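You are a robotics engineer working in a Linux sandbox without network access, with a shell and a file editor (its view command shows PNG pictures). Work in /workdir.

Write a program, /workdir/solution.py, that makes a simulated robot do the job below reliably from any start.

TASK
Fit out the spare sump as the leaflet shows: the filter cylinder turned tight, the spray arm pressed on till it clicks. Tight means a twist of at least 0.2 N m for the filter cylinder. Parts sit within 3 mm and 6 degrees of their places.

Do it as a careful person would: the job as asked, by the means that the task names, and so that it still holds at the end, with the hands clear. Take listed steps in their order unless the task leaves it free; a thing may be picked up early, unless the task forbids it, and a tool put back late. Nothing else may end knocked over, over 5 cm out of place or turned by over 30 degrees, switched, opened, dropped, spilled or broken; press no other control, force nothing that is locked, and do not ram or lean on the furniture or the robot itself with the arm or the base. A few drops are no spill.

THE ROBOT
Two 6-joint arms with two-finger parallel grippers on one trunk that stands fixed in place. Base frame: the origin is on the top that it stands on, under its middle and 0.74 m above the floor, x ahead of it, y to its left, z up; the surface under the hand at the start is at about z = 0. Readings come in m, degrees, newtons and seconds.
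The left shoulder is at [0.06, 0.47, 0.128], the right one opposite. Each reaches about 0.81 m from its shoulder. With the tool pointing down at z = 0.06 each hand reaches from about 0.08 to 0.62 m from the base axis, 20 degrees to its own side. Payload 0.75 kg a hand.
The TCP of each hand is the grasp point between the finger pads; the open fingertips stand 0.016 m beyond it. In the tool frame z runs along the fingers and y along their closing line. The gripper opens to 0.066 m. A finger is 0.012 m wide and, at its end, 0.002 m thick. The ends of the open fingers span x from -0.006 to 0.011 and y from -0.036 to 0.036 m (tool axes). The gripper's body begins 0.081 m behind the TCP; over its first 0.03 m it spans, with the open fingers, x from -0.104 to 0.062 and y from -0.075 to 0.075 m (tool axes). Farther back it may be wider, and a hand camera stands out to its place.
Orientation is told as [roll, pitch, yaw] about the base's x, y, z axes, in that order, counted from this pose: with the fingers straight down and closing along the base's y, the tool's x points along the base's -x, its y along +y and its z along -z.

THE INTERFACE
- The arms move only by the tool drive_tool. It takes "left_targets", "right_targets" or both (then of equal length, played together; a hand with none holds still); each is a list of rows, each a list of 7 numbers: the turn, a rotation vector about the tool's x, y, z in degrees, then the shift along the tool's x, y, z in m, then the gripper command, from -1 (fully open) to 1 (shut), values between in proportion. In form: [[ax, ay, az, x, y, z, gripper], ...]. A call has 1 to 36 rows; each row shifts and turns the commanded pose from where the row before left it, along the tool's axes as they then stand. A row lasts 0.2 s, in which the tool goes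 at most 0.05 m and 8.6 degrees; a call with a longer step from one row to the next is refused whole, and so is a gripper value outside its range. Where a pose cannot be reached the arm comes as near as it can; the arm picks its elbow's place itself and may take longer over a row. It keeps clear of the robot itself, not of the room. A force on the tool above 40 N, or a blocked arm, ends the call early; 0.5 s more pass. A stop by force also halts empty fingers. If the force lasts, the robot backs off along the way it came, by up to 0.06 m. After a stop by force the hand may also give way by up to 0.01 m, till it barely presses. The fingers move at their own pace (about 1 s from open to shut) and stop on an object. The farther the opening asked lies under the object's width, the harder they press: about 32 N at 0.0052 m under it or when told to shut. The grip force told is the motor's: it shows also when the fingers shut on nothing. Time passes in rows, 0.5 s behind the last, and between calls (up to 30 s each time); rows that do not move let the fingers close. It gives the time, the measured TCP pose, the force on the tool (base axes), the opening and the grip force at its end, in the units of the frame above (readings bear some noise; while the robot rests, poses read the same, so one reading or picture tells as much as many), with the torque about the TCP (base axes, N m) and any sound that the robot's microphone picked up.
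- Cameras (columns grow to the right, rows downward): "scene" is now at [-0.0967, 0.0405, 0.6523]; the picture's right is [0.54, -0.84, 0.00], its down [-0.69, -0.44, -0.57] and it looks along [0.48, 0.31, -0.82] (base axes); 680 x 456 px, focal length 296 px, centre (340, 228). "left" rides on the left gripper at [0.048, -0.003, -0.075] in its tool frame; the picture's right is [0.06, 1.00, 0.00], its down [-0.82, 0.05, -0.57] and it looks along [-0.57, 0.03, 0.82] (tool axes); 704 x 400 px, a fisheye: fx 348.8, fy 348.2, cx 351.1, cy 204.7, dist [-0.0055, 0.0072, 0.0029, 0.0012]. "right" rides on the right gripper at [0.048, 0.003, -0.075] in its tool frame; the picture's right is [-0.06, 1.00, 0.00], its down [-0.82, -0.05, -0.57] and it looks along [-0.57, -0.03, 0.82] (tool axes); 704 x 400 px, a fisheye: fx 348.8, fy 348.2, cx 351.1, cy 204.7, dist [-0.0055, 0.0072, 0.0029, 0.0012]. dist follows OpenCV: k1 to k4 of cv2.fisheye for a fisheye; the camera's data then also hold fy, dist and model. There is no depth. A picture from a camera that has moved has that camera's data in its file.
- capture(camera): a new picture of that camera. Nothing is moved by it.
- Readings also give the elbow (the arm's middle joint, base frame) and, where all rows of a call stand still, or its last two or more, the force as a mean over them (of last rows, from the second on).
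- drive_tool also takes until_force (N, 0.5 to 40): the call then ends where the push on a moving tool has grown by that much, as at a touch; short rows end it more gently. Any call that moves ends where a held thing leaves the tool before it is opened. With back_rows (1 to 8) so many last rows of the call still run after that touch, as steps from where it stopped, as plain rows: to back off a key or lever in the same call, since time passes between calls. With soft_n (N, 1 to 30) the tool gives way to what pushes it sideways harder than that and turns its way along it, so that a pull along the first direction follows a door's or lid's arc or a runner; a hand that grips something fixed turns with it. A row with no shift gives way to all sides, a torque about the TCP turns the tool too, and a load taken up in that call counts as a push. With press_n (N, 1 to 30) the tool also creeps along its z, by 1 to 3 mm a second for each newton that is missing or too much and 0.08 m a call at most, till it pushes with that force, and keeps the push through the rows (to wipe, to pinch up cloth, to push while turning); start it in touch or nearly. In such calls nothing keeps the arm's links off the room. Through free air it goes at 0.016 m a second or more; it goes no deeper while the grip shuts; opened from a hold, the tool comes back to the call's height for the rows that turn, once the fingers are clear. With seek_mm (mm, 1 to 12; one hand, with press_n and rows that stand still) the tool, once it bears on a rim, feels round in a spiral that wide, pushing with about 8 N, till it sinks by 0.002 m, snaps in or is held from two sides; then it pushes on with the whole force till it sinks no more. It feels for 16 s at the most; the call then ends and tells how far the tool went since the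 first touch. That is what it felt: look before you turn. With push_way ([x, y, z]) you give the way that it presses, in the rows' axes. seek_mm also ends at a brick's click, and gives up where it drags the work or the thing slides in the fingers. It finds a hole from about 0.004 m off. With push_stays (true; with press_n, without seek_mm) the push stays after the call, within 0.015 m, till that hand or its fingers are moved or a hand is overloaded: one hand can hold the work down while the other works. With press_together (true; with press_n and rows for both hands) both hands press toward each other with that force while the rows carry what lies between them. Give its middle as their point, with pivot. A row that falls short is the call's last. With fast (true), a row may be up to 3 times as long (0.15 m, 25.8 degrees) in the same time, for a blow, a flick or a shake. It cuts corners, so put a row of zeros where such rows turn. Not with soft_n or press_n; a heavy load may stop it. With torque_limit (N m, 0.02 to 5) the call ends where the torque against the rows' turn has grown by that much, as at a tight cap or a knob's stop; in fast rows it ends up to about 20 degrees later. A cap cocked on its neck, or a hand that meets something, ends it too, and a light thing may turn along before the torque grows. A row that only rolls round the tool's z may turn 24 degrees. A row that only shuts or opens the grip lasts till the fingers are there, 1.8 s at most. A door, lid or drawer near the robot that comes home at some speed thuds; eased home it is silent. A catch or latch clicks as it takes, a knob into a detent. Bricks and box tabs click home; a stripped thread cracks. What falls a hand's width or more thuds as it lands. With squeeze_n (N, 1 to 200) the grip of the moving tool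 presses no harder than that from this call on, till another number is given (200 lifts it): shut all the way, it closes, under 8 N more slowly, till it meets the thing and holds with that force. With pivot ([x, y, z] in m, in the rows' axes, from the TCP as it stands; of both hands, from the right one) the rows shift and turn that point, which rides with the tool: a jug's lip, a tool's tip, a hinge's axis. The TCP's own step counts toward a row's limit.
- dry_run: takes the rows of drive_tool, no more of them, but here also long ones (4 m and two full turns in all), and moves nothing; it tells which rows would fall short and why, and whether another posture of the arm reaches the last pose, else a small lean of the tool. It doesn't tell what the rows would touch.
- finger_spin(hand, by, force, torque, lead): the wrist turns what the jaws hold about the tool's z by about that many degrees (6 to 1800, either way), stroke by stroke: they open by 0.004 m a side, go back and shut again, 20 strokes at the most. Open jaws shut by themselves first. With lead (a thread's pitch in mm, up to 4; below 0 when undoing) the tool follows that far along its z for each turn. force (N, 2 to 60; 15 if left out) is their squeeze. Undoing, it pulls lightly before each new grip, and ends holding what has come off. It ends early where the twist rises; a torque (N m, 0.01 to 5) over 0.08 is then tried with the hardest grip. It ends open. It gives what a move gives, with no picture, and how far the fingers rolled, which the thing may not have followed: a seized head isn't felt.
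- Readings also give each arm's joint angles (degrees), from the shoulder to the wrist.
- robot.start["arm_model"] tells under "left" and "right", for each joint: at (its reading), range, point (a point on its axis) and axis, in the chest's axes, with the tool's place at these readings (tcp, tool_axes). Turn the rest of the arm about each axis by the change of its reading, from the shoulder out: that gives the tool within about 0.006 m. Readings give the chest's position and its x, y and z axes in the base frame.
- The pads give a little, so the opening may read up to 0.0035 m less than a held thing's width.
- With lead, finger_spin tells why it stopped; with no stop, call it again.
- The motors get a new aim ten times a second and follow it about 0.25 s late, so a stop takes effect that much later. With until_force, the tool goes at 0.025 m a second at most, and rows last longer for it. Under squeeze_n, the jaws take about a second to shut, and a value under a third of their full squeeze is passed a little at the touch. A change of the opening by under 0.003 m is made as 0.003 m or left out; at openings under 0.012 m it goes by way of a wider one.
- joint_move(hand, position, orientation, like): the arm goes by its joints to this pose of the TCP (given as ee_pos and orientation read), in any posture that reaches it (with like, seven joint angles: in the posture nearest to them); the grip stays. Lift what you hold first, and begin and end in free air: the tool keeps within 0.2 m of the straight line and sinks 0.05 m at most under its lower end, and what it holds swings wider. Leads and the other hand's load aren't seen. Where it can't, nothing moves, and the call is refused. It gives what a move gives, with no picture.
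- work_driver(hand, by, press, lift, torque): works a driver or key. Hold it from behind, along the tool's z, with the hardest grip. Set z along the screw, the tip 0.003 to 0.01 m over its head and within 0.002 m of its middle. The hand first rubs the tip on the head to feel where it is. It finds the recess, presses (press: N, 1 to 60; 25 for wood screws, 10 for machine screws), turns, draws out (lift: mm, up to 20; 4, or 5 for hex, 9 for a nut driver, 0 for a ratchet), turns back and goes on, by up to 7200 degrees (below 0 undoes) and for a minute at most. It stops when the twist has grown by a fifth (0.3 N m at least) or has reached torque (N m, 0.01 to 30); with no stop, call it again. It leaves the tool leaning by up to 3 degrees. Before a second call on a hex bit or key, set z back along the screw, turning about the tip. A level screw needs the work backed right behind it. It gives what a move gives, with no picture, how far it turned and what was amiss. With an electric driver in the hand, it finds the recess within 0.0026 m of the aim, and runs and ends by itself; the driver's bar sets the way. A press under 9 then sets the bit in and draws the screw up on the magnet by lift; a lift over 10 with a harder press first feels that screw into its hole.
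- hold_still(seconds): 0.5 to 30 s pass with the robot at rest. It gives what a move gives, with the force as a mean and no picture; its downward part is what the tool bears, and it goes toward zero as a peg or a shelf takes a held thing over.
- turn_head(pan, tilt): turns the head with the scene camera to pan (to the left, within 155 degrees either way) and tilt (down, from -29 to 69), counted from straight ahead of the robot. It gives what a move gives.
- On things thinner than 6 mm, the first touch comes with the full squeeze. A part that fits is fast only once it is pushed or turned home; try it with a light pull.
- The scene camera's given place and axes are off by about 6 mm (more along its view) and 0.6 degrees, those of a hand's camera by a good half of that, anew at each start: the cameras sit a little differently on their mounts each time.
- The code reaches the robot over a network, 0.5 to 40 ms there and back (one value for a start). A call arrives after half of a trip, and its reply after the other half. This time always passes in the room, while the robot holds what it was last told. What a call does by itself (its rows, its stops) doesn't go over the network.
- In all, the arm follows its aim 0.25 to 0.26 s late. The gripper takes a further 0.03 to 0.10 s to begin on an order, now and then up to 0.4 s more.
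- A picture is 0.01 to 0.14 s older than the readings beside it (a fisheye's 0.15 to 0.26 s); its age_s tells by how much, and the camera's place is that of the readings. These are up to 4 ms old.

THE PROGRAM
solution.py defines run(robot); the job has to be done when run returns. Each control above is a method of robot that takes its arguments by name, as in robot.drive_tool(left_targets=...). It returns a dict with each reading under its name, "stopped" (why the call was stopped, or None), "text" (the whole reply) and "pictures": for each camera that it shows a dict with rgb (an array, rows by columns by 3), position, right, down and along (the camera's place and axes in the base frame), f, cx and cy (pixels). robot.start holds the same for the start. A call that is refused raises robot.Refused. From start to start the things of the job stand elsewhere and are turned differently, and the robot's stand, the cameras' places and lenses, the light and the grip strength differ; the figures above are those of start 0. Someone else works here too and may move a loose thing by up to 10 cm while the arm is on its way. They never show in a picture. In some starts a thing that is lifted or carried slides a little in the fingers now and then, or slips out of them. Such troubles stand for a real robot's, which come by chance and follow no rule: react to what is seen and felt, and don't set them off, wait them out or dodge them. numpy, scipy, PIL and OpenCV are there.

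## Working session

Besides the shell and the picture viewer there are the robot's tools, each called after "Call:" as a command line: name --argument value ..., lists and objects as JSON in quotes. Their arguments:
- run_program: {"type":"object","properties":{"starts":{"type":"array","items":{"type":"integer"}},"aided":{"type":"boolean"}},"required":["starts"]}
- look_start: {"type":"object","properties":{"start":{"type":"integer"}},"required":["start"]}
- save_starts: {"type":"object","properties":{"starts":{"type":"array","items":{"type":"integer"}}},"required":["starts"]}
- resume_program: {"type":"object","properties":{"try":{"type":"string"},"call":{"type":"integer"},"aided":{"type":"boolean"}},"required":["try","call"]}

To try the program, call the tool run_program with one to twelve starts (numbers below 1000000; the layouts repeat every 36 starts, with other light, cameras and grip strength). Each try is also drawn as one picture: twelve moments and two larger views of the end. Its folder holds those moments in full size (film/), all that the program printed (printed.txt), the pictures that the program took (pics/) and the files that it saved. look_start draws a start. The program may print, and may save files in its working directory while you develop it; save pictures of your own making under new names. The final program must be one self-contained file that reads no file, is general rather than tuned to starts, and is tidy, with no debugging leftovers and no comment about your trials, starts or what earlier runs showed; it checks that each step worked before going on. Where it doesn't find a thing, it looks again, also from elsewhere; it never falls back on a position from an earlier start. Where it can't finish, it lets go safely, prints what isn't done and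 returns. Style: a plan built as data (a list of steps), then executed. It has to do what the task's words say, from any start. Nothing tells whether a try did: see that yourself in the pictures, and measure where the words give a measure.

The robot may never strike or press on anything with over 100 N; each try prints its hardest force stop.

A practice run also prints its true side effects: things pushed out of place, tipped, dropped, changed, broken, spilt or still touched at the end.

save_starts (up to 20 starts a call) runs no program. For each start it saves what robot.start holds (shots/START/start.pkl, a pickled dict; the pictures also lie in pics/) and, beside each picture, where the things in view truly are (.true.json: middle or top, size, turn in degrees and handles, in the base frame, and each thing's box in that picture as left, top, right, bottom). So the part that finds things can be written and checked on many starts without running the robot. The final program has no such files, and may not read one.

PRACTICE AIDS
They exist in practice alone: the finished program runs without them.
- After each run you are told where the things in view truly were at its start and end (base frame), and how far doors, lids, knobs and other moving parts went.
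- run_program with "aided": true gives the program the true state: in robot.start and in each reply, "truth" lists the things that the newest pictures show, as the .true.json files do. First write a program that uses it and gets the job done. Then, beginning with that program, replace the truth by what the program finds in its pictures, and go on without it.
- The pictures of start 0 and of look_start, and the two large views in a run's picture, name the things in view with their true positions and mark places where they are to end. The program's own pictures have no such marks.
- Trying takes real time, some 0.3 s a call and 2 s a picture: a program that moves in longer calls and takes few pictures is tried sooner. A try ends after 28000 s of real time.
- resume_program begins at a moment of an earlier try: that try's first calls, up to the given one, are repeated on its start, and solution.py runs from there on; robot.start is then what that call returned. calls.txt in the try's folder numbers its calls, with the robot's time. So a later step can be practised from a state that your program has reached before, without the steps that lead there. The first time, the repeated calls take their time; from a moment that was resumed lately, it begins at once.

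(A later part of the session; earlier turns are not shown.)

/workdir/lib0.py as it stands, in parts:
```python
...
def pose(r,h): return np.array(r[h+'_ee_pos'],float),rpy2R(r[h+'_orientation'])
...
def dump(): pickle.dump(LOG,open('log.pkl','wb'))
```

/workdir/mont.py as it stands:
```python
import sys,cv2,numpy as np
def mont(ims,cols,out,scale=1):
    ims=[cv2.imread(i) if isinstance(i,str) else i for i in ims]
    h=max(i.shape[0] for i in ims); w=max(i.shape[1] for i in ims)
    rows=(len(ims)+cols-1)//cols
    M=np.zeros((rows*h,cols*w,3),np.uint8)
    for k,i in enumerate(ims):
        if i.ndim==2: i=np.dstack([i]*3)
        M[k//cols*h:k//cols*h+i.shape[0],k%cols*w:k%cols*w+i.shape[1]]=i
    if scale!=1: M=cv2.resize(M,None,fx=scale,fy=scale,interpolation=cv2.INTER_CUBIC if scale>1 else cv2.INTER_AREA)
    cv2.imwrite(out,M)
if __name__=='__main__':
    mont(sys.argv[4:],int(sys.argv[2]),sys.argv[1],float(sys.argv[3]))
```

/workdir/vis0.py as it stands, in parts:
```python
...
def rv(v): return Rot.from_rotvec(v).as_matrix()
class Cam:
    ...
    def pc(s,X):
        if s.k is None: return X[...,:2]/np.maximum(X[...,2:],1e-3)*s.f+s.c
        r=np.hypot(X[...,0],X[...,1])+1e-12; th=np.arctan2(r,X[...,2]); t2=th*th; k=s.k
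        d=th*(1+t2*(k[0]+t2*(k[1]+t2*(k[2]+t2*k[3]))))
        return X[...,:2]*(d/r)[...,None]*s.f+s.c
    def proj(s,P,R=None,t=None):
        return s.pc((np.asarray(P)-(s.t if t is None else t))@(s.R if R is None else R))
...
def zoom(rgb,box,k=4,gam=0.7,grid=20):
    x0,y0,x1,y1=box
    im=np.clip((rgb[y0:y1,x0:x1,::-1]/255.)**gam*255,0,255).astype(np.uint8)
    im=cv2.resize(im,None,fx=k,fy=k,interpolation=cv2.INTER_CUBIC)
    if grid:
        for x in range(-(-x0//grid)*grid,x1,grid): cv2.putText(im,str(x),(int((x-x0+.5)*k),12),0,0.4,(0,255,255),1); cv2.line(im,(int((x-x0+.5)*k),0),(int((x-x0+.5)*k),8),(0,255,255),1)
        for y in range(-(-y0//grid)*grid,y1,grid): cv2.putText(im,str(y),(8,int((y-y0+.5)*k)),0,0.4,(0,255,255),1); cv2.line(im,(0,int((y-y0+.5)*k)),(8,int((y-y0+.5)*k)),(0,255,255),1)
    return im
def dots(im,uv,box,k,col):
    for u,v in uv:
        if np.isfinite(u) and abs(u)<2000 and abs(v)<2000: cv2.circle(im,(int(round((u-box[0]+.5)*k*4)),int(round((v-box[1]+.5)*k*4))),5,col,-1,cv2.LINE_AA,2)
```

View /workdir/v/a.png

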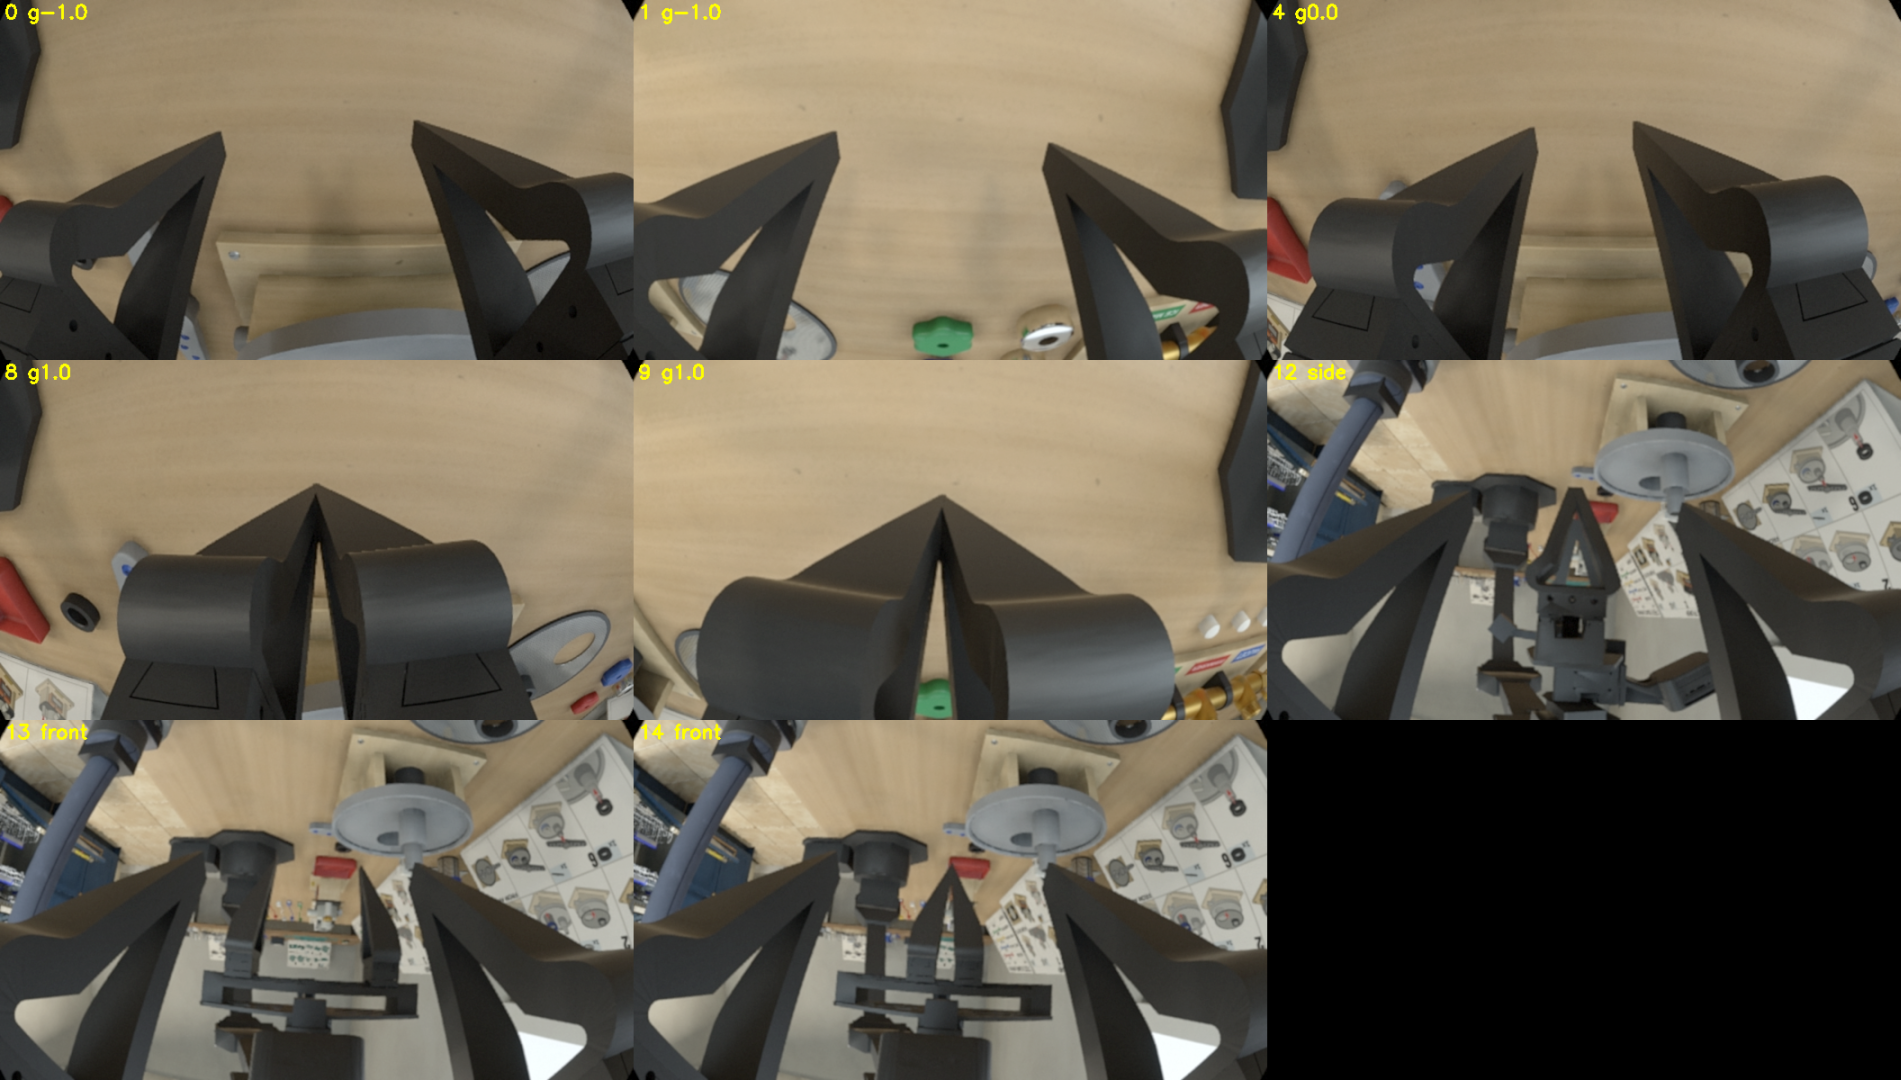

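```bash
cd /workdir; cat > ba.py <<'E'
from vis0 import *
from mont import mont
FE={'L':(1/3,1/3,1/3),'B':(-1,0,1),'b':(0,0,1),'r':(1,0,0),'W':(-0.5,0,1)}
def feat(cam,f):
    if not hasattr(cam,'F'): cam.F={}
    if f not in cam.F: cam.F[f]=cv2.GaussianBlur(cam.rgb.astype(np.float32)@np.array(FE[f],np.float32),(0,0),0.7)
    return cam.F[f]
def circle(c,r,z,n=60,a0=0,a1=360):
    a=np.radians(np.linspace(a0,a1,n,endpoint=False)); N=np.c_[np.cos(a),np.sin(a),0*a]
    return np.array([c[0],c[1],z])+r*N, np.c_[-N[:,1],N[:,0],0*a], N
def sides(c,r,z0,z1,eye,n=8):
    d=eye[:2]-np.array(c); D=np.linalg.norm(d); b=np.arctan2(d[1],d[0]); h=np.arccos(min(r/D,1))
    a=np.repeat([b+h,b-h],n); z=np.tile(np.linspace(z0,z1,n+2)[1:-1],2); N=np.c_[np.cos(a),np.sin(a),0*a]
    return np.c_[np.tile(c,(2*n,1)),z]+r*N, np.tile([0,0,1.],(2*n,1)), N
def line(a,b,N,n=10):
    a=np.array(a,float);b=np.array(b,float); s=np.linspace(0,1,n+2)[1:-1,None]
    return a+(b-a)*s, np.tile((b-a)/np.linalg.norm(b-a),(n,1)), np.tile(N,(n,1)).astype(float)
def blocked(P,eye,c,r,z0,z1):
    d=eye-P; dz=np.where(abs(d[:,2])<1e-9,1e-9,d[:,2])
    s0=(z0-P[:,2])/dz; s1=(z1-P[:,2])/dz; lo=np.clip(np.minimum(s0,s1),0,1); hi=np.clip(np.maximum(s0,s1),0,1)
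    q=P[:,:2]-np.array(c); s=np.clip(-(q*d[:,:2]).sum(1)/((d[:,:2]**2).sum(1)+1e-12),lo,hi)
    return (hi-lo>1e-4)&(np.linalg.norm(q+s[:,None]*d[:,:2],axis=1)<r)
def through(P,eye,c,r,z):
    d=eye-P; s=(z-P[:,2])/d[:,2]
    return np.linalg.norm(P[:,:2]+s[:,None]*d[:,:2]-np.array(c),axis=1)<r
def fmask(cam):
    if not hasattr(cam,'M'):
        H,W=cam.rgb.shape[:2]; M=np.zeros((H,W),np.uint8)
        if cam.k is not None:
            for sg in (1,-1):
                P=np.array([[0.009,.031,.018],[-0.009,.031,.018],[-0.035,.031,-.055],[0.0,.08,-0.075],[0.04,.075,-.05],[0.032,.055,-.032],[0.009,.037,.018]])*[1,sg,1]
                P=np.concatenate([np.linspace(P[i],P[(i+1)%len(P)],8) for i in range(len(P))])
                sgn=cam.side
                Rc=np.array([[0.06*sgn,1,0],[-.82,.05*sgn,-.57],[-.57,.03*sgn,.82]]).T
                uv=cam.pc((P-[0.048,-.003*sgn,-.075])@Rc)
                cv2.fillPoly(M,[cv2.convexHull(uv.astype(np.int32))],1)
            dark=(cam.rgb.max(2)<70).astype(np.uint8)
            M=cv2.dilate(cv2.dilate(M,np.ones((41,41),np.uint8))&dark,np.ones((9,9),np.uint8))
        M[:3]=M[-3:]=1;M[:,:3]=M[:,-3:]=1
        cam.M=M
    return cam.M
def search(cam,f,uv,n,sign,reach):
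    s=np.arange(-reach-1.5,reach+1.51,0.5); tn=np.c_[-n[:,1],n[:,0]]
    v=0
    for o in (-1.2,0,1.2):
        q=uv[:,None]+s[None,:,None]*n[:,None]+o*tn[:,None]
        v=v+map_coordinates(feat(cam,f),[q[...,1],q[...,0]],order=1,mode='nearest')/3
    if sign==2: g=(v[:,:-4]+v[:,4:])/2-v[:,2:-2]
    else:
        g=(v[:,3:-1]-v[:,1:-3]); g=abs(g) if sign==0 else g*sign
    s=s[2:-2]; peak=(g[:,1:-1]>=g[:,:-2])&(g[:,1:-1]>=g[:,2:])
    sc=np.where(peak,g[:,1:-1],0)*np.exp(-0.5*(s[1:-1]/reach/0.8)**2)
    k=sc.argmax(1)+1; i=np.arange(len(k)); a,b,c=g[i,k-1],g[i,k],g[i,k+1]
    off=s[k]+0.5*0.5*(a-c)/np.minimum(a-2*b+c,-1e-6)
    return off,np.where(sc.max(1)>0,b,0)
def measure(cam,edges,R,t,reach,thr=2.0):
    """edges: list of (name,(P,T,N),vis,feature,sign) in the model frame; R,t camera pose in it"""
    out=[]; M=fmask(cam); H,W=M.shape
    for name,(P,T,N),vis,f,sign in edges:
        uv=cam.proj(P,R,t); tn=cam.proj(P+1e-4*T,R,t)-uv; tn/=np.linalg.norm(tn,axis=1,keepdims=True)+1e-12
        n=np.c_[-tn[:,1],tn[:,0]]; n*=np.sign(((cam.proj(P+1e-4*N,R,t)-uv)*n).sum(1))[:,None]
        off,g=search(cam,f,uv,n,sign,reach); q=uv+off[:,None]*n
        iu=np.clip(np.nan_to_num(q).round().astype(int),0,[W-1,H-1]); i0=np.clip(np.nan_to_num(uv).round().astype(int),0,[W-1,H-1])
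        ok=vis&(g>thr)&(M[iu[:,1],iu[:,0]]==0)&(M[i0[:,1],i0[:,0]]==0)
        out.append((ok,q,n,np.minimum(g/8,1)))
    return out
def resid(cam,edges,meas,R,t):
    return np.concatenate([(((cam.proj(e[1][0][ok],R,t)-q[ok])*n[ok]).sum(1)*w[ok]) for e,(ok,q,n,w) in zip(edges,meas)])
def load(path,idx):
    L=pickle.load(open(path,'rb')); C=[]
    for i in idx:
        c=Cam(L[i]['pic']); c.side=1 if L[i]['cam']=='left' else -1; c.log=L[i]; c.i=i; C.append(c)
    return C
def overlay(cam,edges,meas,R,t,k=2,box=None):
    box=box or (0,0,cam.rgb.shape[1],cam.rgb.shape[0])
    im=zoom(cam.rgb,box,k,0.8,0)
    for e,m in zip(edges,meas):
        dots(im,cam.proj(e[1][0][e[2]],R,t),box,k,(0,0,255)); dots(im,m[1][m[0]],box,k,(0,255,0))
    return im
def bundle(C,model,g0,free,reaches,prior_t=0.01,prior_r=0.06,X0=None,gs=None):
    g=dict(g0); X=np.zeros((len(C),6)) if X0 is None else X0.copy()
    def pose_(c,x): return rv(x[:3])@c.R, c.t+x[3:]
    for reach,fg in reaches:
        meas=[measure(c,model(g,pose_(c,x)[1]),*pose_(c,x),reach) for c,x in zip(C,X)]
        fr=free if fg else []
        def blk(j,gg,x):
            c=C[j]; R,t=pose_(c,x); r=resid(c,model(gg,t),meas[j],R,t); s=max(0.4,reach/5)
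            r=r/s; r=np.sign(r)*np.sqrt(np.log1p(r*r))*s/0.5
            pt,pr=(prior_t,prior_r) if c.k is not None else (0.006,0.01)
            return np.r_[r,x[:3]/pr,x[3:]/pt]
        for it in range(6):
            n=len(fr)+6*len(C); Hh=np.zeros((n,n)); b=np.zeros(n)
            for j in range(len(C)):
                r=blk(j,g,X[j]); J=[]
                for f in fr: gg=dict(g); gg[f]+=1e-6; J.append((blk(j,gg,X[j])-r)/1e-6)
                for a in range(6): x=X[j].copy(); x[a]+=1e-6; J.append((blk(j,g,x)-r)/1e-6)
                J=np.array(J).T; ix=np.r_[np.arange(len(fr)),len(fr)+6*j+np.arange(6)].astype(int)
                Hh[np.ix_(ix,ix)]+=J.T@J; b[ix]+=J.T@r
            for a,f in enumerate(fr): Hh[a,a]+=1/0.01**2; b[a]+=(g[f]-g0[f])/0.01**2
            d=-0.7*np.linalg.solve(Hh,b)
            for a,f in enumerate(fr): g[f]+=d[a]
            X+=d[len(fr):].reshape(-1,6)
    sd=np.sqrt(np.diag(np.linalg.inv(Hh)))
    print(' '.join(f'{f}={g[f]:.4f}({sd[a]*1e3:.2f})' for a,f in enumerate(fr)))
    ims=[]
    for c,x in zip(C,X):
        R,t=pose_(c,x); e=model(g,t); m=measure(c,e,R,t,2); r=resid(c,e,m,R,t)
        print(c.i,'rot',np.degrees(x[:3]).round(2),'t',(x[3:]*1e3).round(1),'n',len(r),'med',np.median(abs(r)).round(2))
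        ims.append(overlay(c,e,m,R,t,1.0 if c.k is not None else 2,None if c.k is not None else (170,130,520,330)))
    return g,X,ims
E
cat > ba_sump.py <<'E'
from ba import *
def sump(g,eye):
    c=(g['x'],g['y']); u=np.array([-np.sin(g['a']),np.cos(g['a'])]); h=c+u*g['hy']; s=c+u*g['sy']
    def vis(P): return ~blocked(P,eye,s,g['r1']+.001,g['zf'],g['z1'])&~blocked(P,eye,s,g['r2']+.001,g['z1'],g['z2'])
    def far(e): return ((eye-e[0])*e[2]).sum(1)<0.0
    E=[]
    e=circle(c,g['ro'],g['zr'],120); E.append(('rim',e,vis(e[0])&far(e),'B',-1))
    e=circle(c,g['ri'],g['zr'],120); E.append(('rimi',e,vis(e[0]),'L',0))
    e=circle(c,g['rg'],g['zg'],120); E.append(('groove',e,vis(e[0])&through(e[0],eye,c,g['ri']-.0015,g['zr']),'L',2))
    e=circle(h,g['rh'],g['zf'],60); E.append(('hole',e,vis(e[0]),'L',1))
    e=circle(h,g['rh'],g['zb'],60); E.append(('holeb',e,vis(e[0])&through(e[0],eye,h,g['rh']-.002,g['zf']),'L',1))
    e=circle(s,g['rd'],g['z2'],30); E.append(('disc',e,np.ones(30,bool),'L',1))
    e=circle(s,g['r1'],g['z1'],30); E.append(('step',e,~blocked(e[0],eye,s,g['r2']+.001,g['z1'],g['z2']),'L',0))
    e=circle(s,g['r2'],g['z2'],30); E.append(('top',e,far(e),'L',0))
    e=sides(s,g['r1'],g['zf'],g['z1'],eye); E.append(('s1',e,np.ones(16,bool),'L',0))
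    e=sides(s,g['r2'],g['z1']+.005,g['z2'],eye); E.append(('s2',e,np.ones(16,bool),'L',0))
    return E
g0=dict(x=0.345,y=-0.065,a=0.0,hy=-0.04,sy=0.042,ro=0.096,ri=0.091,rg=0.091,zg=0.07,zr=0.078,zf=0.07,rh=0.0265,zb=0.025,r1=0.0165,r2=0.011,rd=0.0085,z1=0.115,z2=0.145)
if __name__=='__main__':
    C=load('runs/005_start1/log.pkl',[0,3,5,6,9,10,28,30])
    ims=[]
    for c in C:
        e=sump(g0,c.t); ims.append(overlay(c,e,measure(c,e,c.R,c.t,2),c.R,c.t,1.0 if c.k is not None else 2,None if c.k is not None else (170,130,520,330)))
    mont(ims,3,'v/a.png',0.9)
E
python3 ba_sump.py
```

```text
(no output)
```

View /workdir/v/a.png

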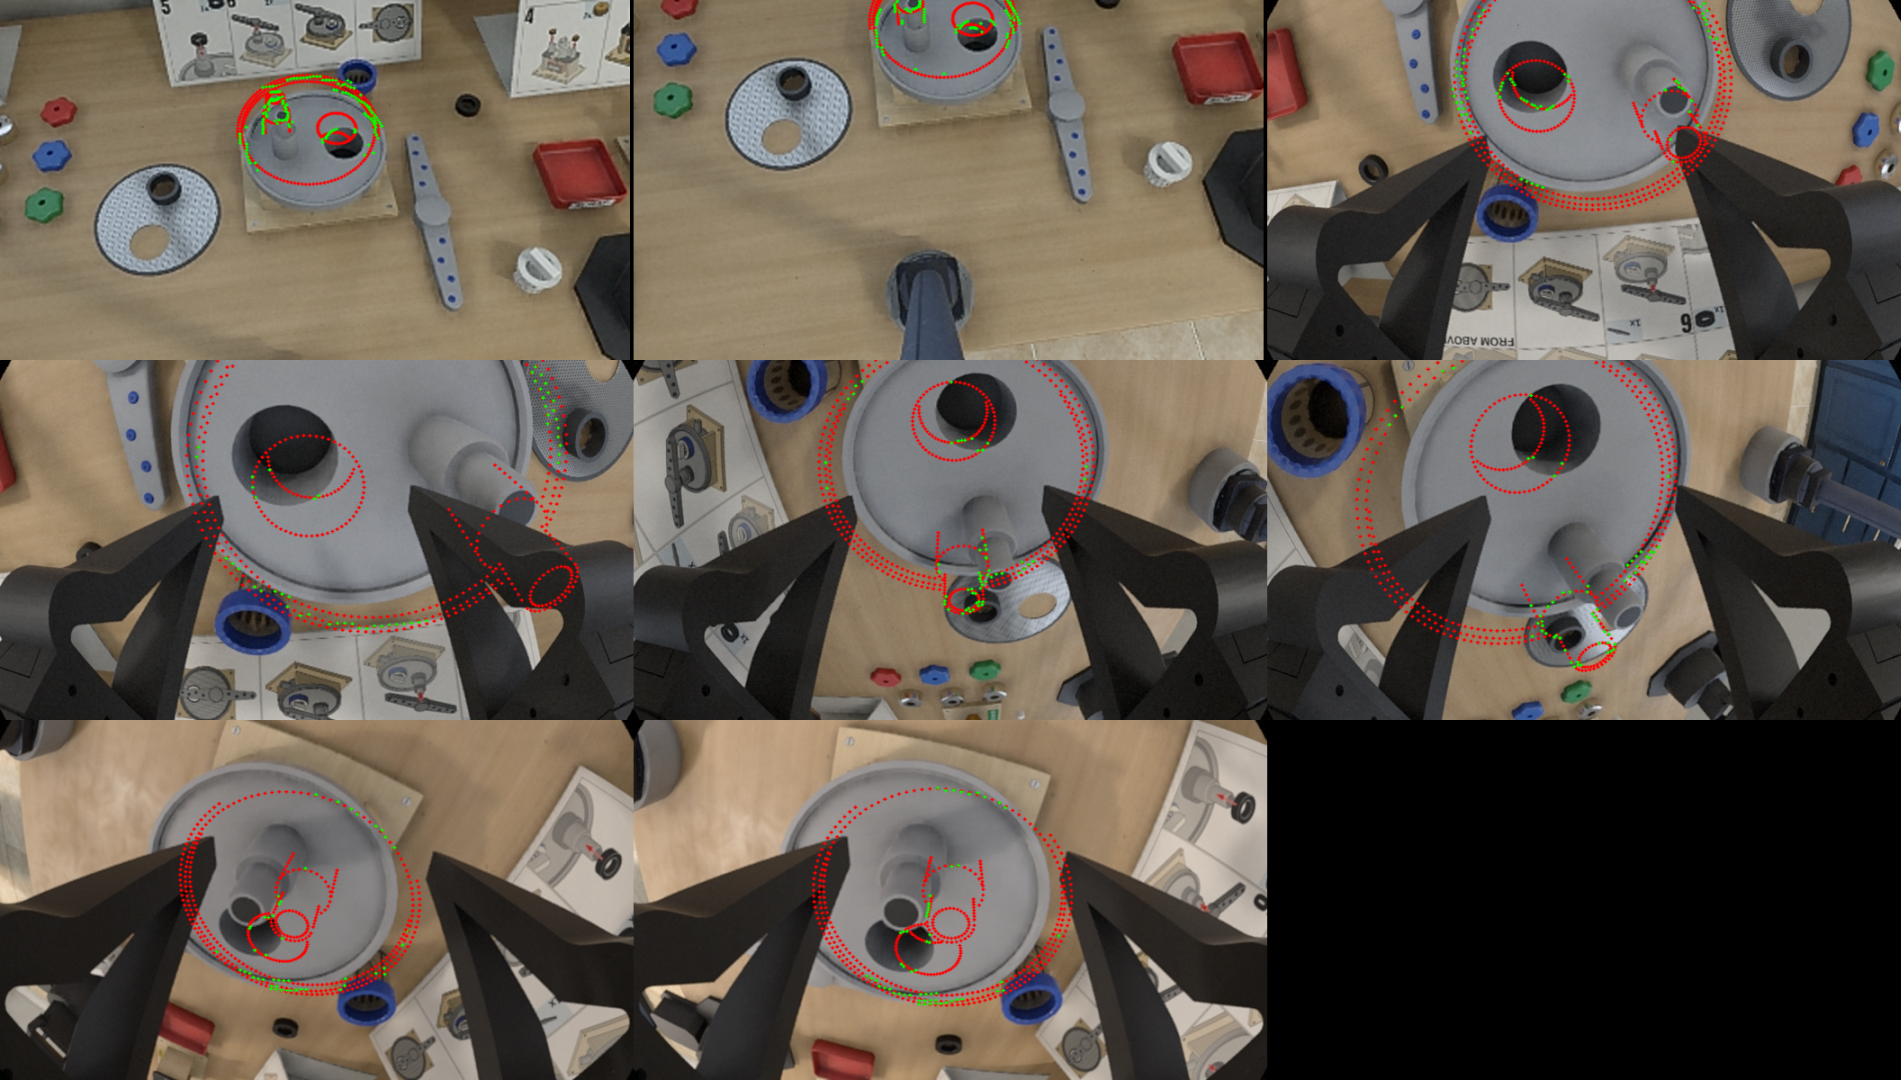

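```bash
cd /workdir; cat > t1.py <<'E'
from ba_sump import *
pts={5:((452,110),(292,85)),6:((574,165),(316,106)),7:((496,8),(338,92)),9:((405,244),(381,57)),10:((401,286),(322,77)),28:((273,209),(278,233)),30:((299,214),(296,251)),29:((286,262),(330,279))}
C=load('runs/005_start1/log.pkl',[0,1,2,3,4]+list(pts))
g0.update(x=0.327,y=-0.068,z2=0.14,z1=0.11,zf=0.066,zg=0.066,zr=0.074,zb=0.02)
X=np.zeros((len(C),6))
for j,c in enumerate(C):
    if c.i in pts:
        P=np.array([[g0['x'],g0['y']+g0['sy'],g0['z2']],[g0['x'],g0['y']+g0['hy'],g0['zf']]])
        X[j]=least_squares(lambda x:np.r_[(c.proj(P,rv(x[:3])@c.R,c.t+x[3:])-pts[c.i]).ravel(),x[:3]/.03,x[3:]/.005],np.zeros(6)).x
g,X,ims=bundle(C,sump,g0,[k for k in g0],[(10,0),(10,1),(8,1),(6,1),(4,1),(3,1),(2,1),(2,1)],X0=X)
mont([ims[i] for i in (0,5,6,8,9,10)],3,'v/a.png',0.95)
pickle.dump((g,X),open('sump_ba.pkl','wb'))
E
python3 t1.py
```

```text
x=0.3325(2.51) y=-0.0528(2.31) a=0.0367(4.70) hy=-0.0420(0.25) sy=0.0399(0.26) ro=0.1021(0.61) ri=0.0929(0.56) rg=0.0926(0.58) zg=0.0637(2.83) zr=0.0657(2.81) zf=0.0623(2.82) rh=0.0277(0.17) zb=0.0097(3.07) r1=0.0161(0.11) r2=0.0076(0.06) rd=0.0076(0.05) z1=0.1105(2.62) z2=0.1403(2.51)
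0 rot [ 1.36 -0.04  0.02] t [7.4 4.4 6.8] n 392 med 0.35
1 rot [ 0.96 -0.21  0.03] t [9.6 6.7 6.5] n 397 med 0.31
2 rot [1.52 0.27 0.02] t [5.4 4.3 6.3] n 394 med 0.36
3 rot [ 0.97  0.2  -0.24] t [8.8 8.5 9.3] n 398 med 0.34
4 rot [ 1.4  -0.1   0.01] t [9.5 6.9 3.8] n 395 med 0.35
5 rot [3.2  2.9  1.04] t [ 9.3  2.2 14.1] n 272 med 0.21
6 rot [2.79 3.06 0.7 ] t [ 7.2 14.3 14.6] n 217 med 0.26
7 rot [3.31 2.67 2.42] t [9.4 9.6 5.8] n 237 med 0.14
9 rot [ 2.52  1.84 -0.24] t [11.9  3.7  3.4] n 294 med 0.21
10 rot [ 2.28 -0.08  0.39] t [15.   3.6  5.6] n 265 med 0.3
28 rot [ 1.41 -1.49  0.98] t [  4.7   5.1 -10. ] n 235 med 0.28
30 rot [ 1.46 -0.82  1.2 ] t [ 5.8  5.3 -7.5] n 283 med 0.31
29 rot [ 1.15 -1.61  1.67] t [ 2.8  7.1 -9.3] n 254 med 0.32
```

View /workdir/v/a.png

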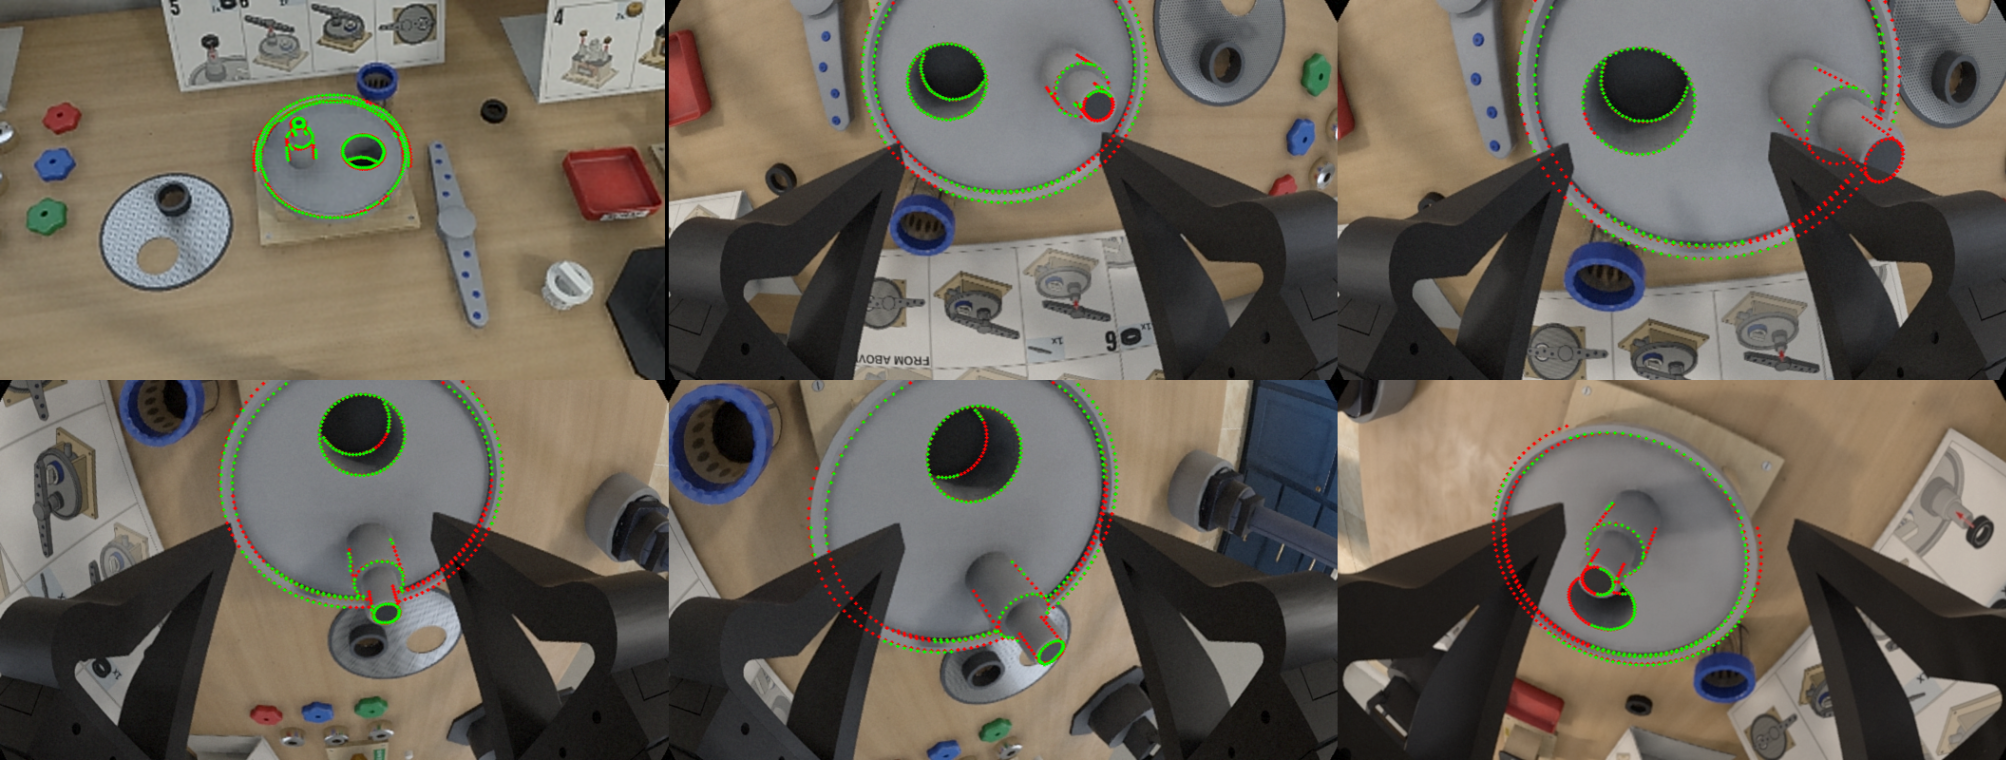

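```bash
cd /workdir; cat > t2.py <<'E'
from ba import *
import os
for s in [0,1,2,3,22]:
    d=pickle.load(open(f'shots/{s}/start.pkl','rb'))
    for h in ('left','right'):
        c=Cam(d['pictures'][h]); p,R=pose(d,h)
        print(s,h,(R.T@(c.t-p)).round(4),(R.T@c.R).T.round(3).tolist(),c.f,c.c,c.k)
    print(d['pictures']['scene']['f'])
ims=[]
for h in ('left','right'):
  for s in range(0,8):
    d=pickle.load(open(f'shots/{s}/start.pkl','rb'))
    ims.append(zoom(d['pictures'][h]['rgb'],(180,100,540,260),1.3,0.6,40))
mont(ims,4,'v/a.png')
E
python3 t2.py
```

```text
0 left [ 0.0487 -0.0025 -0.0756] [[0.059, 0.998, -0.001], [-0.817, 0.048, -0.575], [-0.574, 0.035, 0.818]] [348.8 348.2] [350.6 204.2] [-0.0055  0.0072  0.0029  0.0012]
0 right [ 0.0488  0.0032 -0.0741] [[-0.06, 0.998, -0.001], [-0.817, -0.05, -0.574], [-0.573, -0.033, 0.819]] [348.8 348.2] [350.6 204.2] [-0.0055  0.0072  0.0029  0.0012]
295.7
1 left [ 0.0482 -0.0023 -0.0759] [[0.06, 0.998, -0.001], [-0.816, 0.048, -0.576], [-0.575, 0.036, 0.818]] [348.8 348.2] [350.6 204.2] [-0.0055  0.0072  0.0029  0.0012]
1 right [ 0.0483  0.0035 -0.074 ] [[-0.061, 0.998, -0.001], [-0.816, -0.05, -0.576], [-0.575, -0.034, 0.818]] [348.8 348.2] [350.6 204.2] [-0.0055  0.0072  0.0029  0.0012]
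290.9
2 left [ 0.0483 -0.0023 -0.0754] [[0.061, 0.998, 0.001], [-0.817, 0.05, -0.575], [-0.574, 0.034, 0.818]] [348.8 348.2] [350.6 204.2] [-0.0055  0.0072  0.0029  0.0012]
2 right [ 0.0488  0.0033 -0.0739] [[-0.058, 0.998, 0.001], [-0.816, -0.047, -0.576], [-0.575, -0.034, 0.818]] [348.8 348.2] [350.6 204.2] [-0.0055  0.0072  0.0029  0.0012]
314.7
3 left [ 0.0473 -0.0029 -0.0753] [[0.061, 0.998, -0.001], [-0.816, 0.049, -0.575], [-0.574, 0.035, 0.818]] [348.8 348.2] [350.6 204.2] [-0.0055  0.0072  0.0029  0.0012]
3 right [ 0.0475  0.0029 -0.0745] [[-0.059, 0.998, -0.0], [-0.816, -0.049, -0.575], [-0.574, -0.034, 0.818]] [348.8 348.2] [350.6 204.2] [-0.0055  0.0072  0.0029  0.0012]
291.3
22 left [ 0.0476 -0.0021 -0.0755] [[0.059, 0.998, 0.001], [-0.818, 0.049, -0.574], [-0.573, 0.033, 0.819]] [348.8 348.2] [350.6 204.2] [-0.0055  0.0072  0.0029  0.0012]
22 right [ 0.0476  0.0037 -0.0741] [[-0.06, 0.998, 0.001], [-0.818, -0.049, -0.574], [-0.573, -0.035, 0.819]] [348.8 348.2] [350.6 204.2] [-0.0055  0.0072  0.0029  0.0012]
334.6
```

View /workdir/v/a.png

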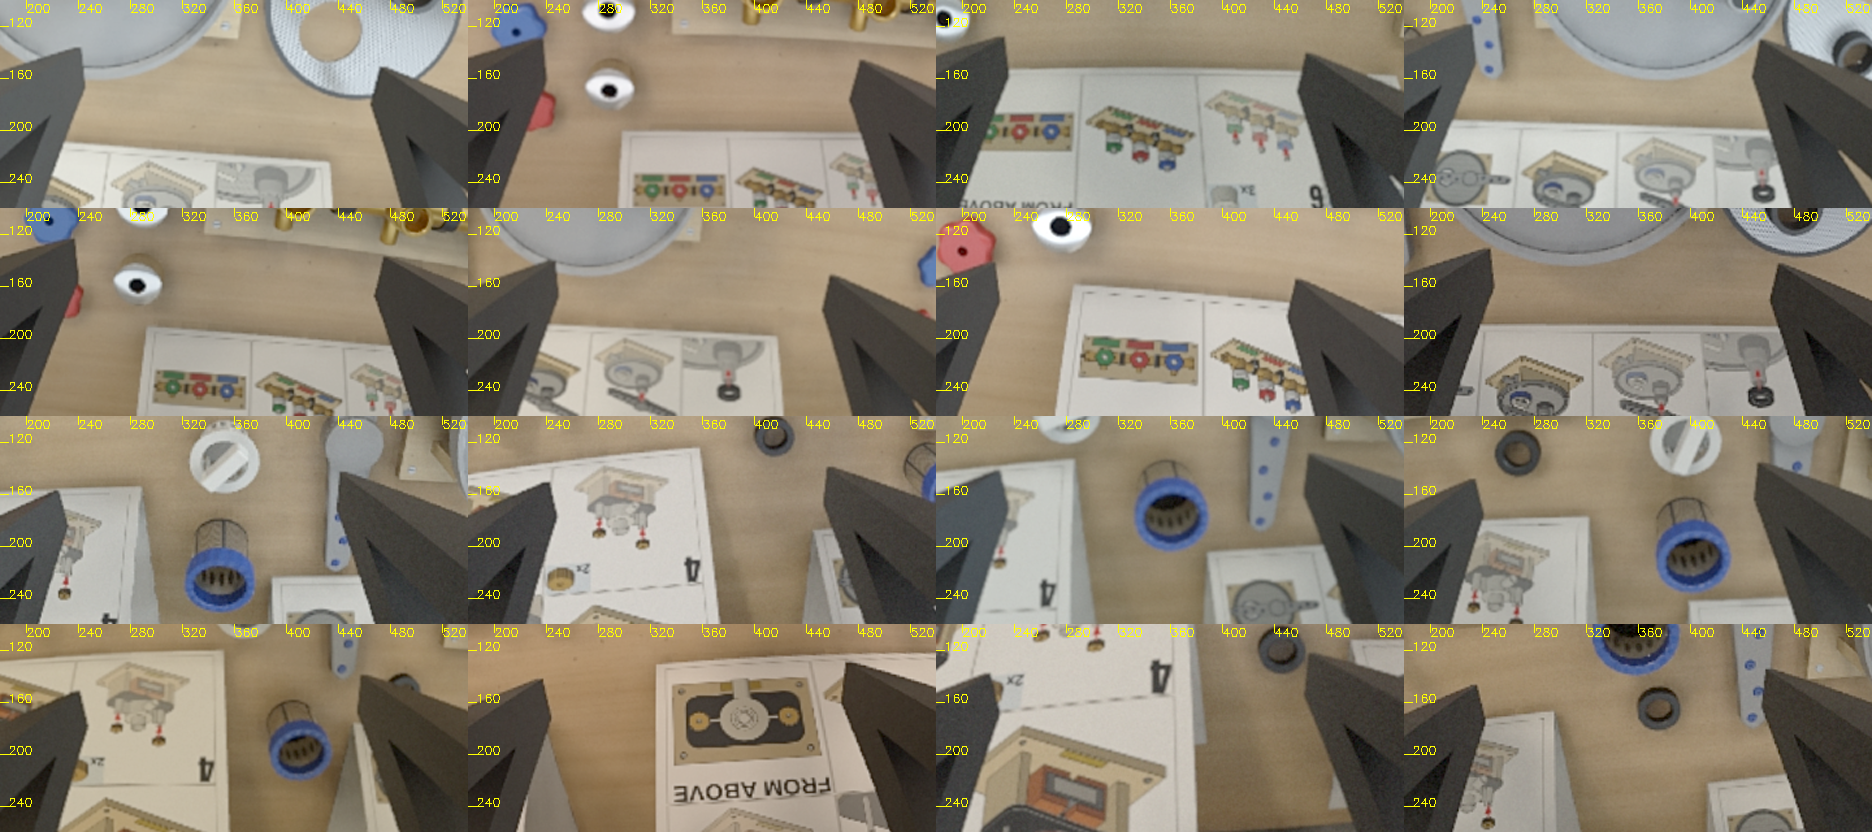

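```bash
cd /workdir; cat > ba_fing.py <<'E'
from ba import *
def mount(side):
    M=np.array([[0.06*side,.998,0],[-.817,.049*side,-.575],[-.574,.034*side,.818]]).T
    U,_,V=np.linalg.svd(M); return U@V, np.array([0.048,-.003*side,-.075])
def fing(g,gap):
    E=[]
    for s in (1,-1):
        def pt(x,y,z): return np.array([x,s*(gap/2+y),z])
        B=pt(g['bx'],g['by'],g['tz']);C=pt(g['cx'],g['cy'],g['tz']);D=pt(g['dx'],g['cy'],g['tz'])
        A=pt(g['ax'],g['ay'],-0.02);Ee=pt(g['ex'],g['ey'],-0.03)
        E.append(('out',line(B,A,[1,s*.3,0.3],14),np.ones(14,bool),'L',1))
        E.append(('tip',line(C,D,[0,-s,.3],7),np.ones(7,bool)&(gap>0.02),'L',1))
        E.append(('in',line(D,Ee,[-.3,-s,0],14),np.ones(14,bool)&(gap>0.02),'L',1))
        E.append(('end',line(B,C,[1,0,1],2),np.ones(2,bool),'L',1))
    return E
g0=dict(bx=0.006,by=0.002,tz=0.016,cx=0.006,cy=0.0,dx=-0.006,ax=0.019,ay=0.016,ex=-0.022,ey=0.002)
def coarse(c,g,gap,R,t):
    E=fing(g,gap); P=np.concatenate([e[1][0] for e in E]); N=np.concatenate([e[1][2] for e in E])
    F=np.log(cv2.GaussianBlur(feat(c,'L'),(0,0),1.5)+10)
    G=np.stack(np.meshgrid(np.arange(-.009,.0091,.001),np.arange(-.009,.0091,.001),np.arange(-.014,.0141,.002)),-1).reshape(-1,3)@R.T
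    T=np.concatenate([e[1][1] for e in E]); uv=c.proj(P,R,t); tn=c.proj(P+1e-4*T,R,t)-uv; tn/=np.linalg.norm(tn,axis=1,keepdims=True)
    n=np.c_[-tn[:,1],tn[:,0]]; n*=np.sign(((c.proj(P+1e-4*N,R,t)-uv)*n).sum(1))[:,None]
    uv=c.proj(P[None]-G[:,None],R,t)
    f=lambda q: map_coordinates(F,[q[...,1],q[...,0]],order=1,mode='nearest')
    sc=np.clip(f(uv+3*n)-f(uv-3*n),-.3,.6).mean(1)
    return G[sc.argmax()],sc.max()
if __name__=='__main__':
    G=[]
    for s in range(36):
        d=pickle.load(open(f'shots/{s}/start.pkl','rb'))
        for h,side in (('left',1),('right',-1)):
            c=Cam(d['pictures'][h]); c.side=side; c.gap=0.066; c.i=(s,h); cs=[c]
            if s==22:
                for c in load('runs/006_start22/log.pkl',range(8)):
                    if c.side==side: c.gap=c.log['r'][h+'_finger_gap']; cs.append(c)
            for c in cs: c.M=np.zeros(c.rgb.shape[:2],np.uint8); c.R,c.t=mount(side)
            G.append(cs)
    g=dict(g0); X=np.zeros((len(G),6)); fr=[k for k in g if k not in('tz',)]
    for j,cs in enumerate(G): X[j,3:],_=coarse(cs[0],g,0.066,cs[0].R,cs[0].t)
    for reach in (10,8,6,4,3,2,2):
        meas=[[measure(c,fing(g,c.gap),rv(x[:3])@c.R,c.t+x[3:],reach) for c in cs] for cs,x in zip(G,X)]
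        def blk(j,gg,x):
            r=np.concatenate([resid(c,fing(gg,c.gap),m,rv(x[:3])@c.R,c.t+x[3:]) for c,m in zip(G[j],meas[j])]); s=max(.3,reach/5)
            r=r/s; r=np.sign(r)*np.sqrt(np.log1p(r*r))*s/0.5
            return np.r_[r,x[:3]/.006,x[3:]/.0035]
        for it in range(3):
            n=len(fr)+6*len(G); Hh=np.zeros((n,n)); b=np.zeros(n)
            for j in range(len(G)):
                r=blk(j,g,X[j]); J=[]
                for f in fr: gg=dict(g); gg[f]+=1e-6; J.append((blk(j,gg,X[j])-r)/1e-6)
                for a in range(6): x=X[j].copy(); x[a]+=1e-6; J.append((blk(j,g,x)-r)/1e-6)
                J=np.array(J).T; ix=np.r_[np.arange(len(fr)),len(fr)+6*j+np.arange(6)]
                Hh[np.ix_(ix,ix)]+=J.T@J; b[ix]+=J.T@r
            for a,f in enumerate(fr): w=1/(0.005 if f!='cy' else 0.001)**2; Hh[a,a]+=w; b[a]+=(g[f]-g0[f])*w
            d=-0.8*np.linalg.solve(Hh,b)
            for a,f in enumerate(fr): g[f]+=d[a]
            X+=d[len(fr):].reshape(-1,6)
        if reach>=8:
            for j,cs in enumerate(G): X[j,3:],_=coarse(cs[0],g,0.066,cs[0].R,cs[0].t); X[j,:3]=0
    print({k:round(float(v),4) for k,v in g.items()})
    for k in (0,1): print('mean',np.degrees(X[k::2,:3]).mean(0).round(2),(X[k::2,3:]*1e3).mean(0).round(1),'sd',np.degrees(X[k::2,:3]).std(0).round(2),(X[k::2,3:]*1e3).std(0).round(1))
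    print([round(float(np.median(abs(blk(j,g,X[j])[:-6]))*.5),2) for j in range(len(G))])
    ims=[]
    for j,k in [(0,0),(3,0),(44,1),(44,3),(45,2),(45,4)]:
        c=G[j][k];x=X[j];R,t=rv(x[:3])@c.R,c.t+x[3:]; e=fing(g,c.gap); ims.append(overlay(c,e,measure(c,e,R,t,2),R,t,1.5,(130,110,570,320)))
    mont(ims,3,'v/a.png')
E
time python3 ba_fing.py
```

```text
Traceback (most recent call last):
  File "/workdir/ba_fing.py", line 35, in <module>
    if c.side==side: c.gap=c.log['r'][h+'_finger_gap']; cs.append(c)
                           ~~~~~~~~~~^^^^^^^^^^^^^^^^^
KeyError: 'left_finger_gap'

real	0m0.382s
user	0m0.464s
sys	0m0.100s
```

View /workdir/v/a.png

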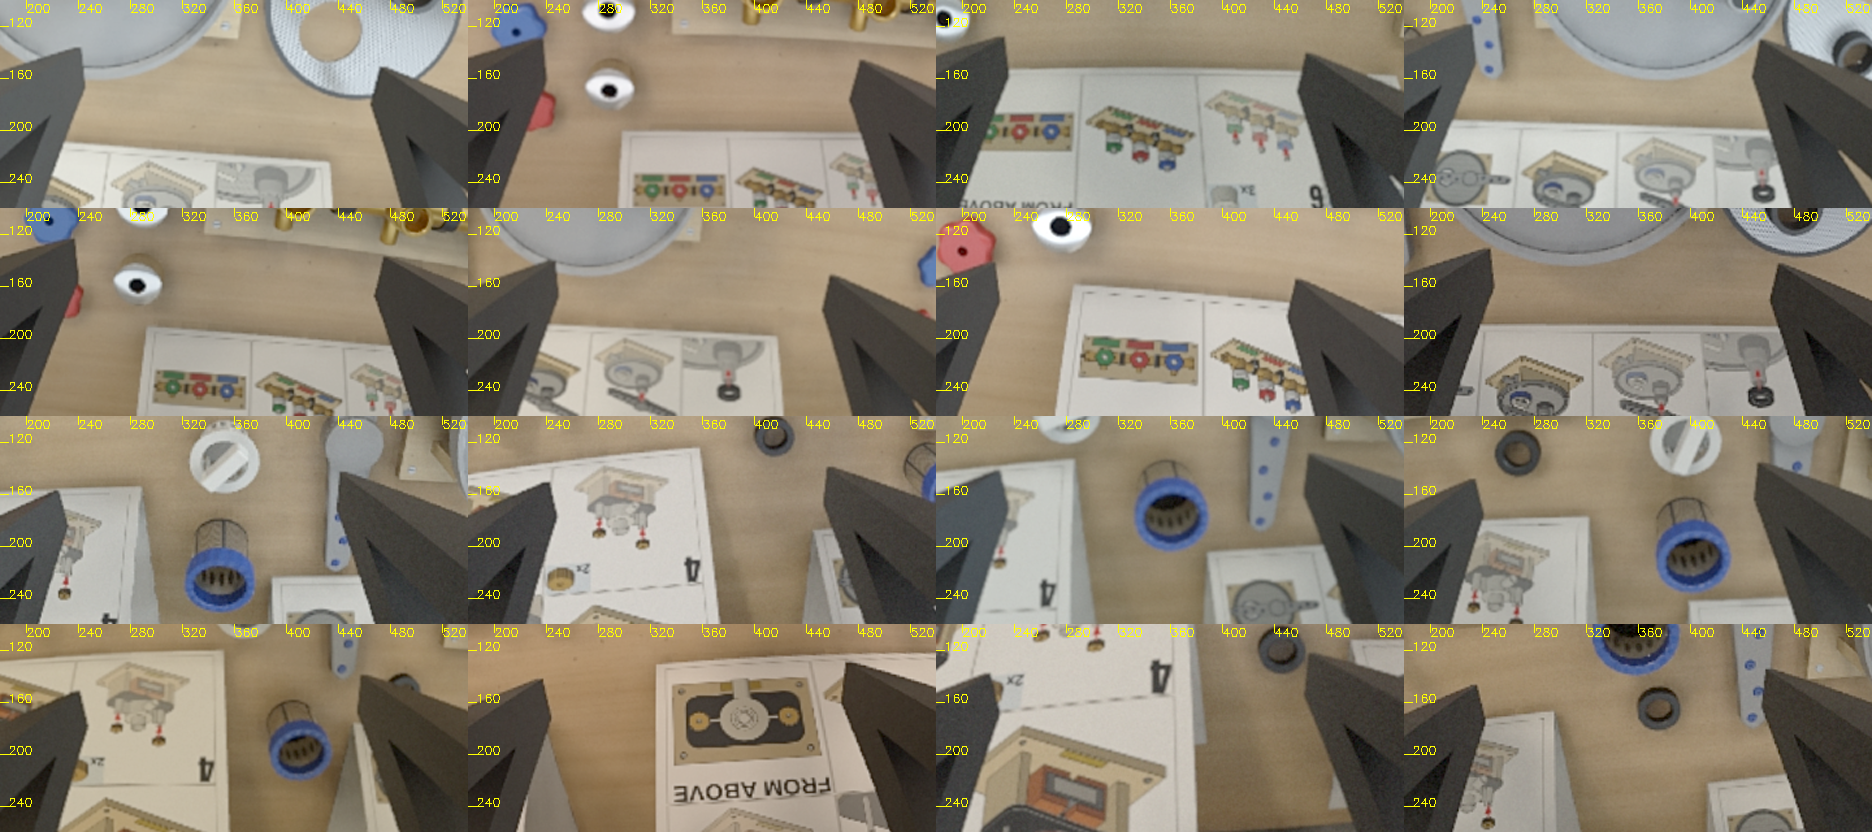

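```bash
cd /workdir; python3 -c "
import pickle
L=pickle.load(open('runs/006_start22/log.pkl','rb')); print(L[0]['r'])"; sed -i "s/c.log\['r'\]\[h/c.log['last'][h/" ba_fing.py; time python3 ba_fing.py
```

```text
{'stopped': None, 'text': 'taken', 'taken': ''}
{'bx': 0.0105, 'by': 0.0017, 'tz': 0.016, 'cx': 0.0104, 'cy': 0.0001, 'dx': 0.0005, 'ax': 0.0177, 'ay': 0.0172, 'ex': -0.0159, 'ey': 0.0046}
mean [-0.18  0.02 -0.14] [1.5 0.5 0.4] sd [0.19 0.19 0.26] [3.1 1.7 4.3]
mean [ 0.18 -0.01  0.17] [ 2.4  0.3 -0.5] sd [0.17 0.16 0.18] [2.7 2.5 3.4]
[0.08, 0.07, 0.07, 0.11, 0.06, 0.09, 0.11, 0.06, 0.09, 0.06, 0.06, 0.07, 0.06, 0.08, 0.06, 0.07, 0.08, 0.08, 0.08, 0.06, 0.09, 0.07, 0.08, 0.1, 0.08, 0.09, 0.09, 0.11, 0.08, 0.08, 0.07, 0.09, 0.08, 0.07, 0.11, 0.09, 0.07, 0.11, 0.1, 0.07, 0.07, 0.08, 0.08, 0.09, 0.12, 0.09, 0.07, 0.1, 0.08, 0.08, 0.08, 0.09, 0.08, 0.07, 0.1, 0.1, 0.1, 0.08, 0.1, 0.08, 0.09, 0.12, 0.09, 0.07, 0.09, 0.1, 0.07, 0.07, 0.07, 0.12, 0.06, 0.07]
real	0m17.912s
user	0m16.816s
sys	0m1.284s
```

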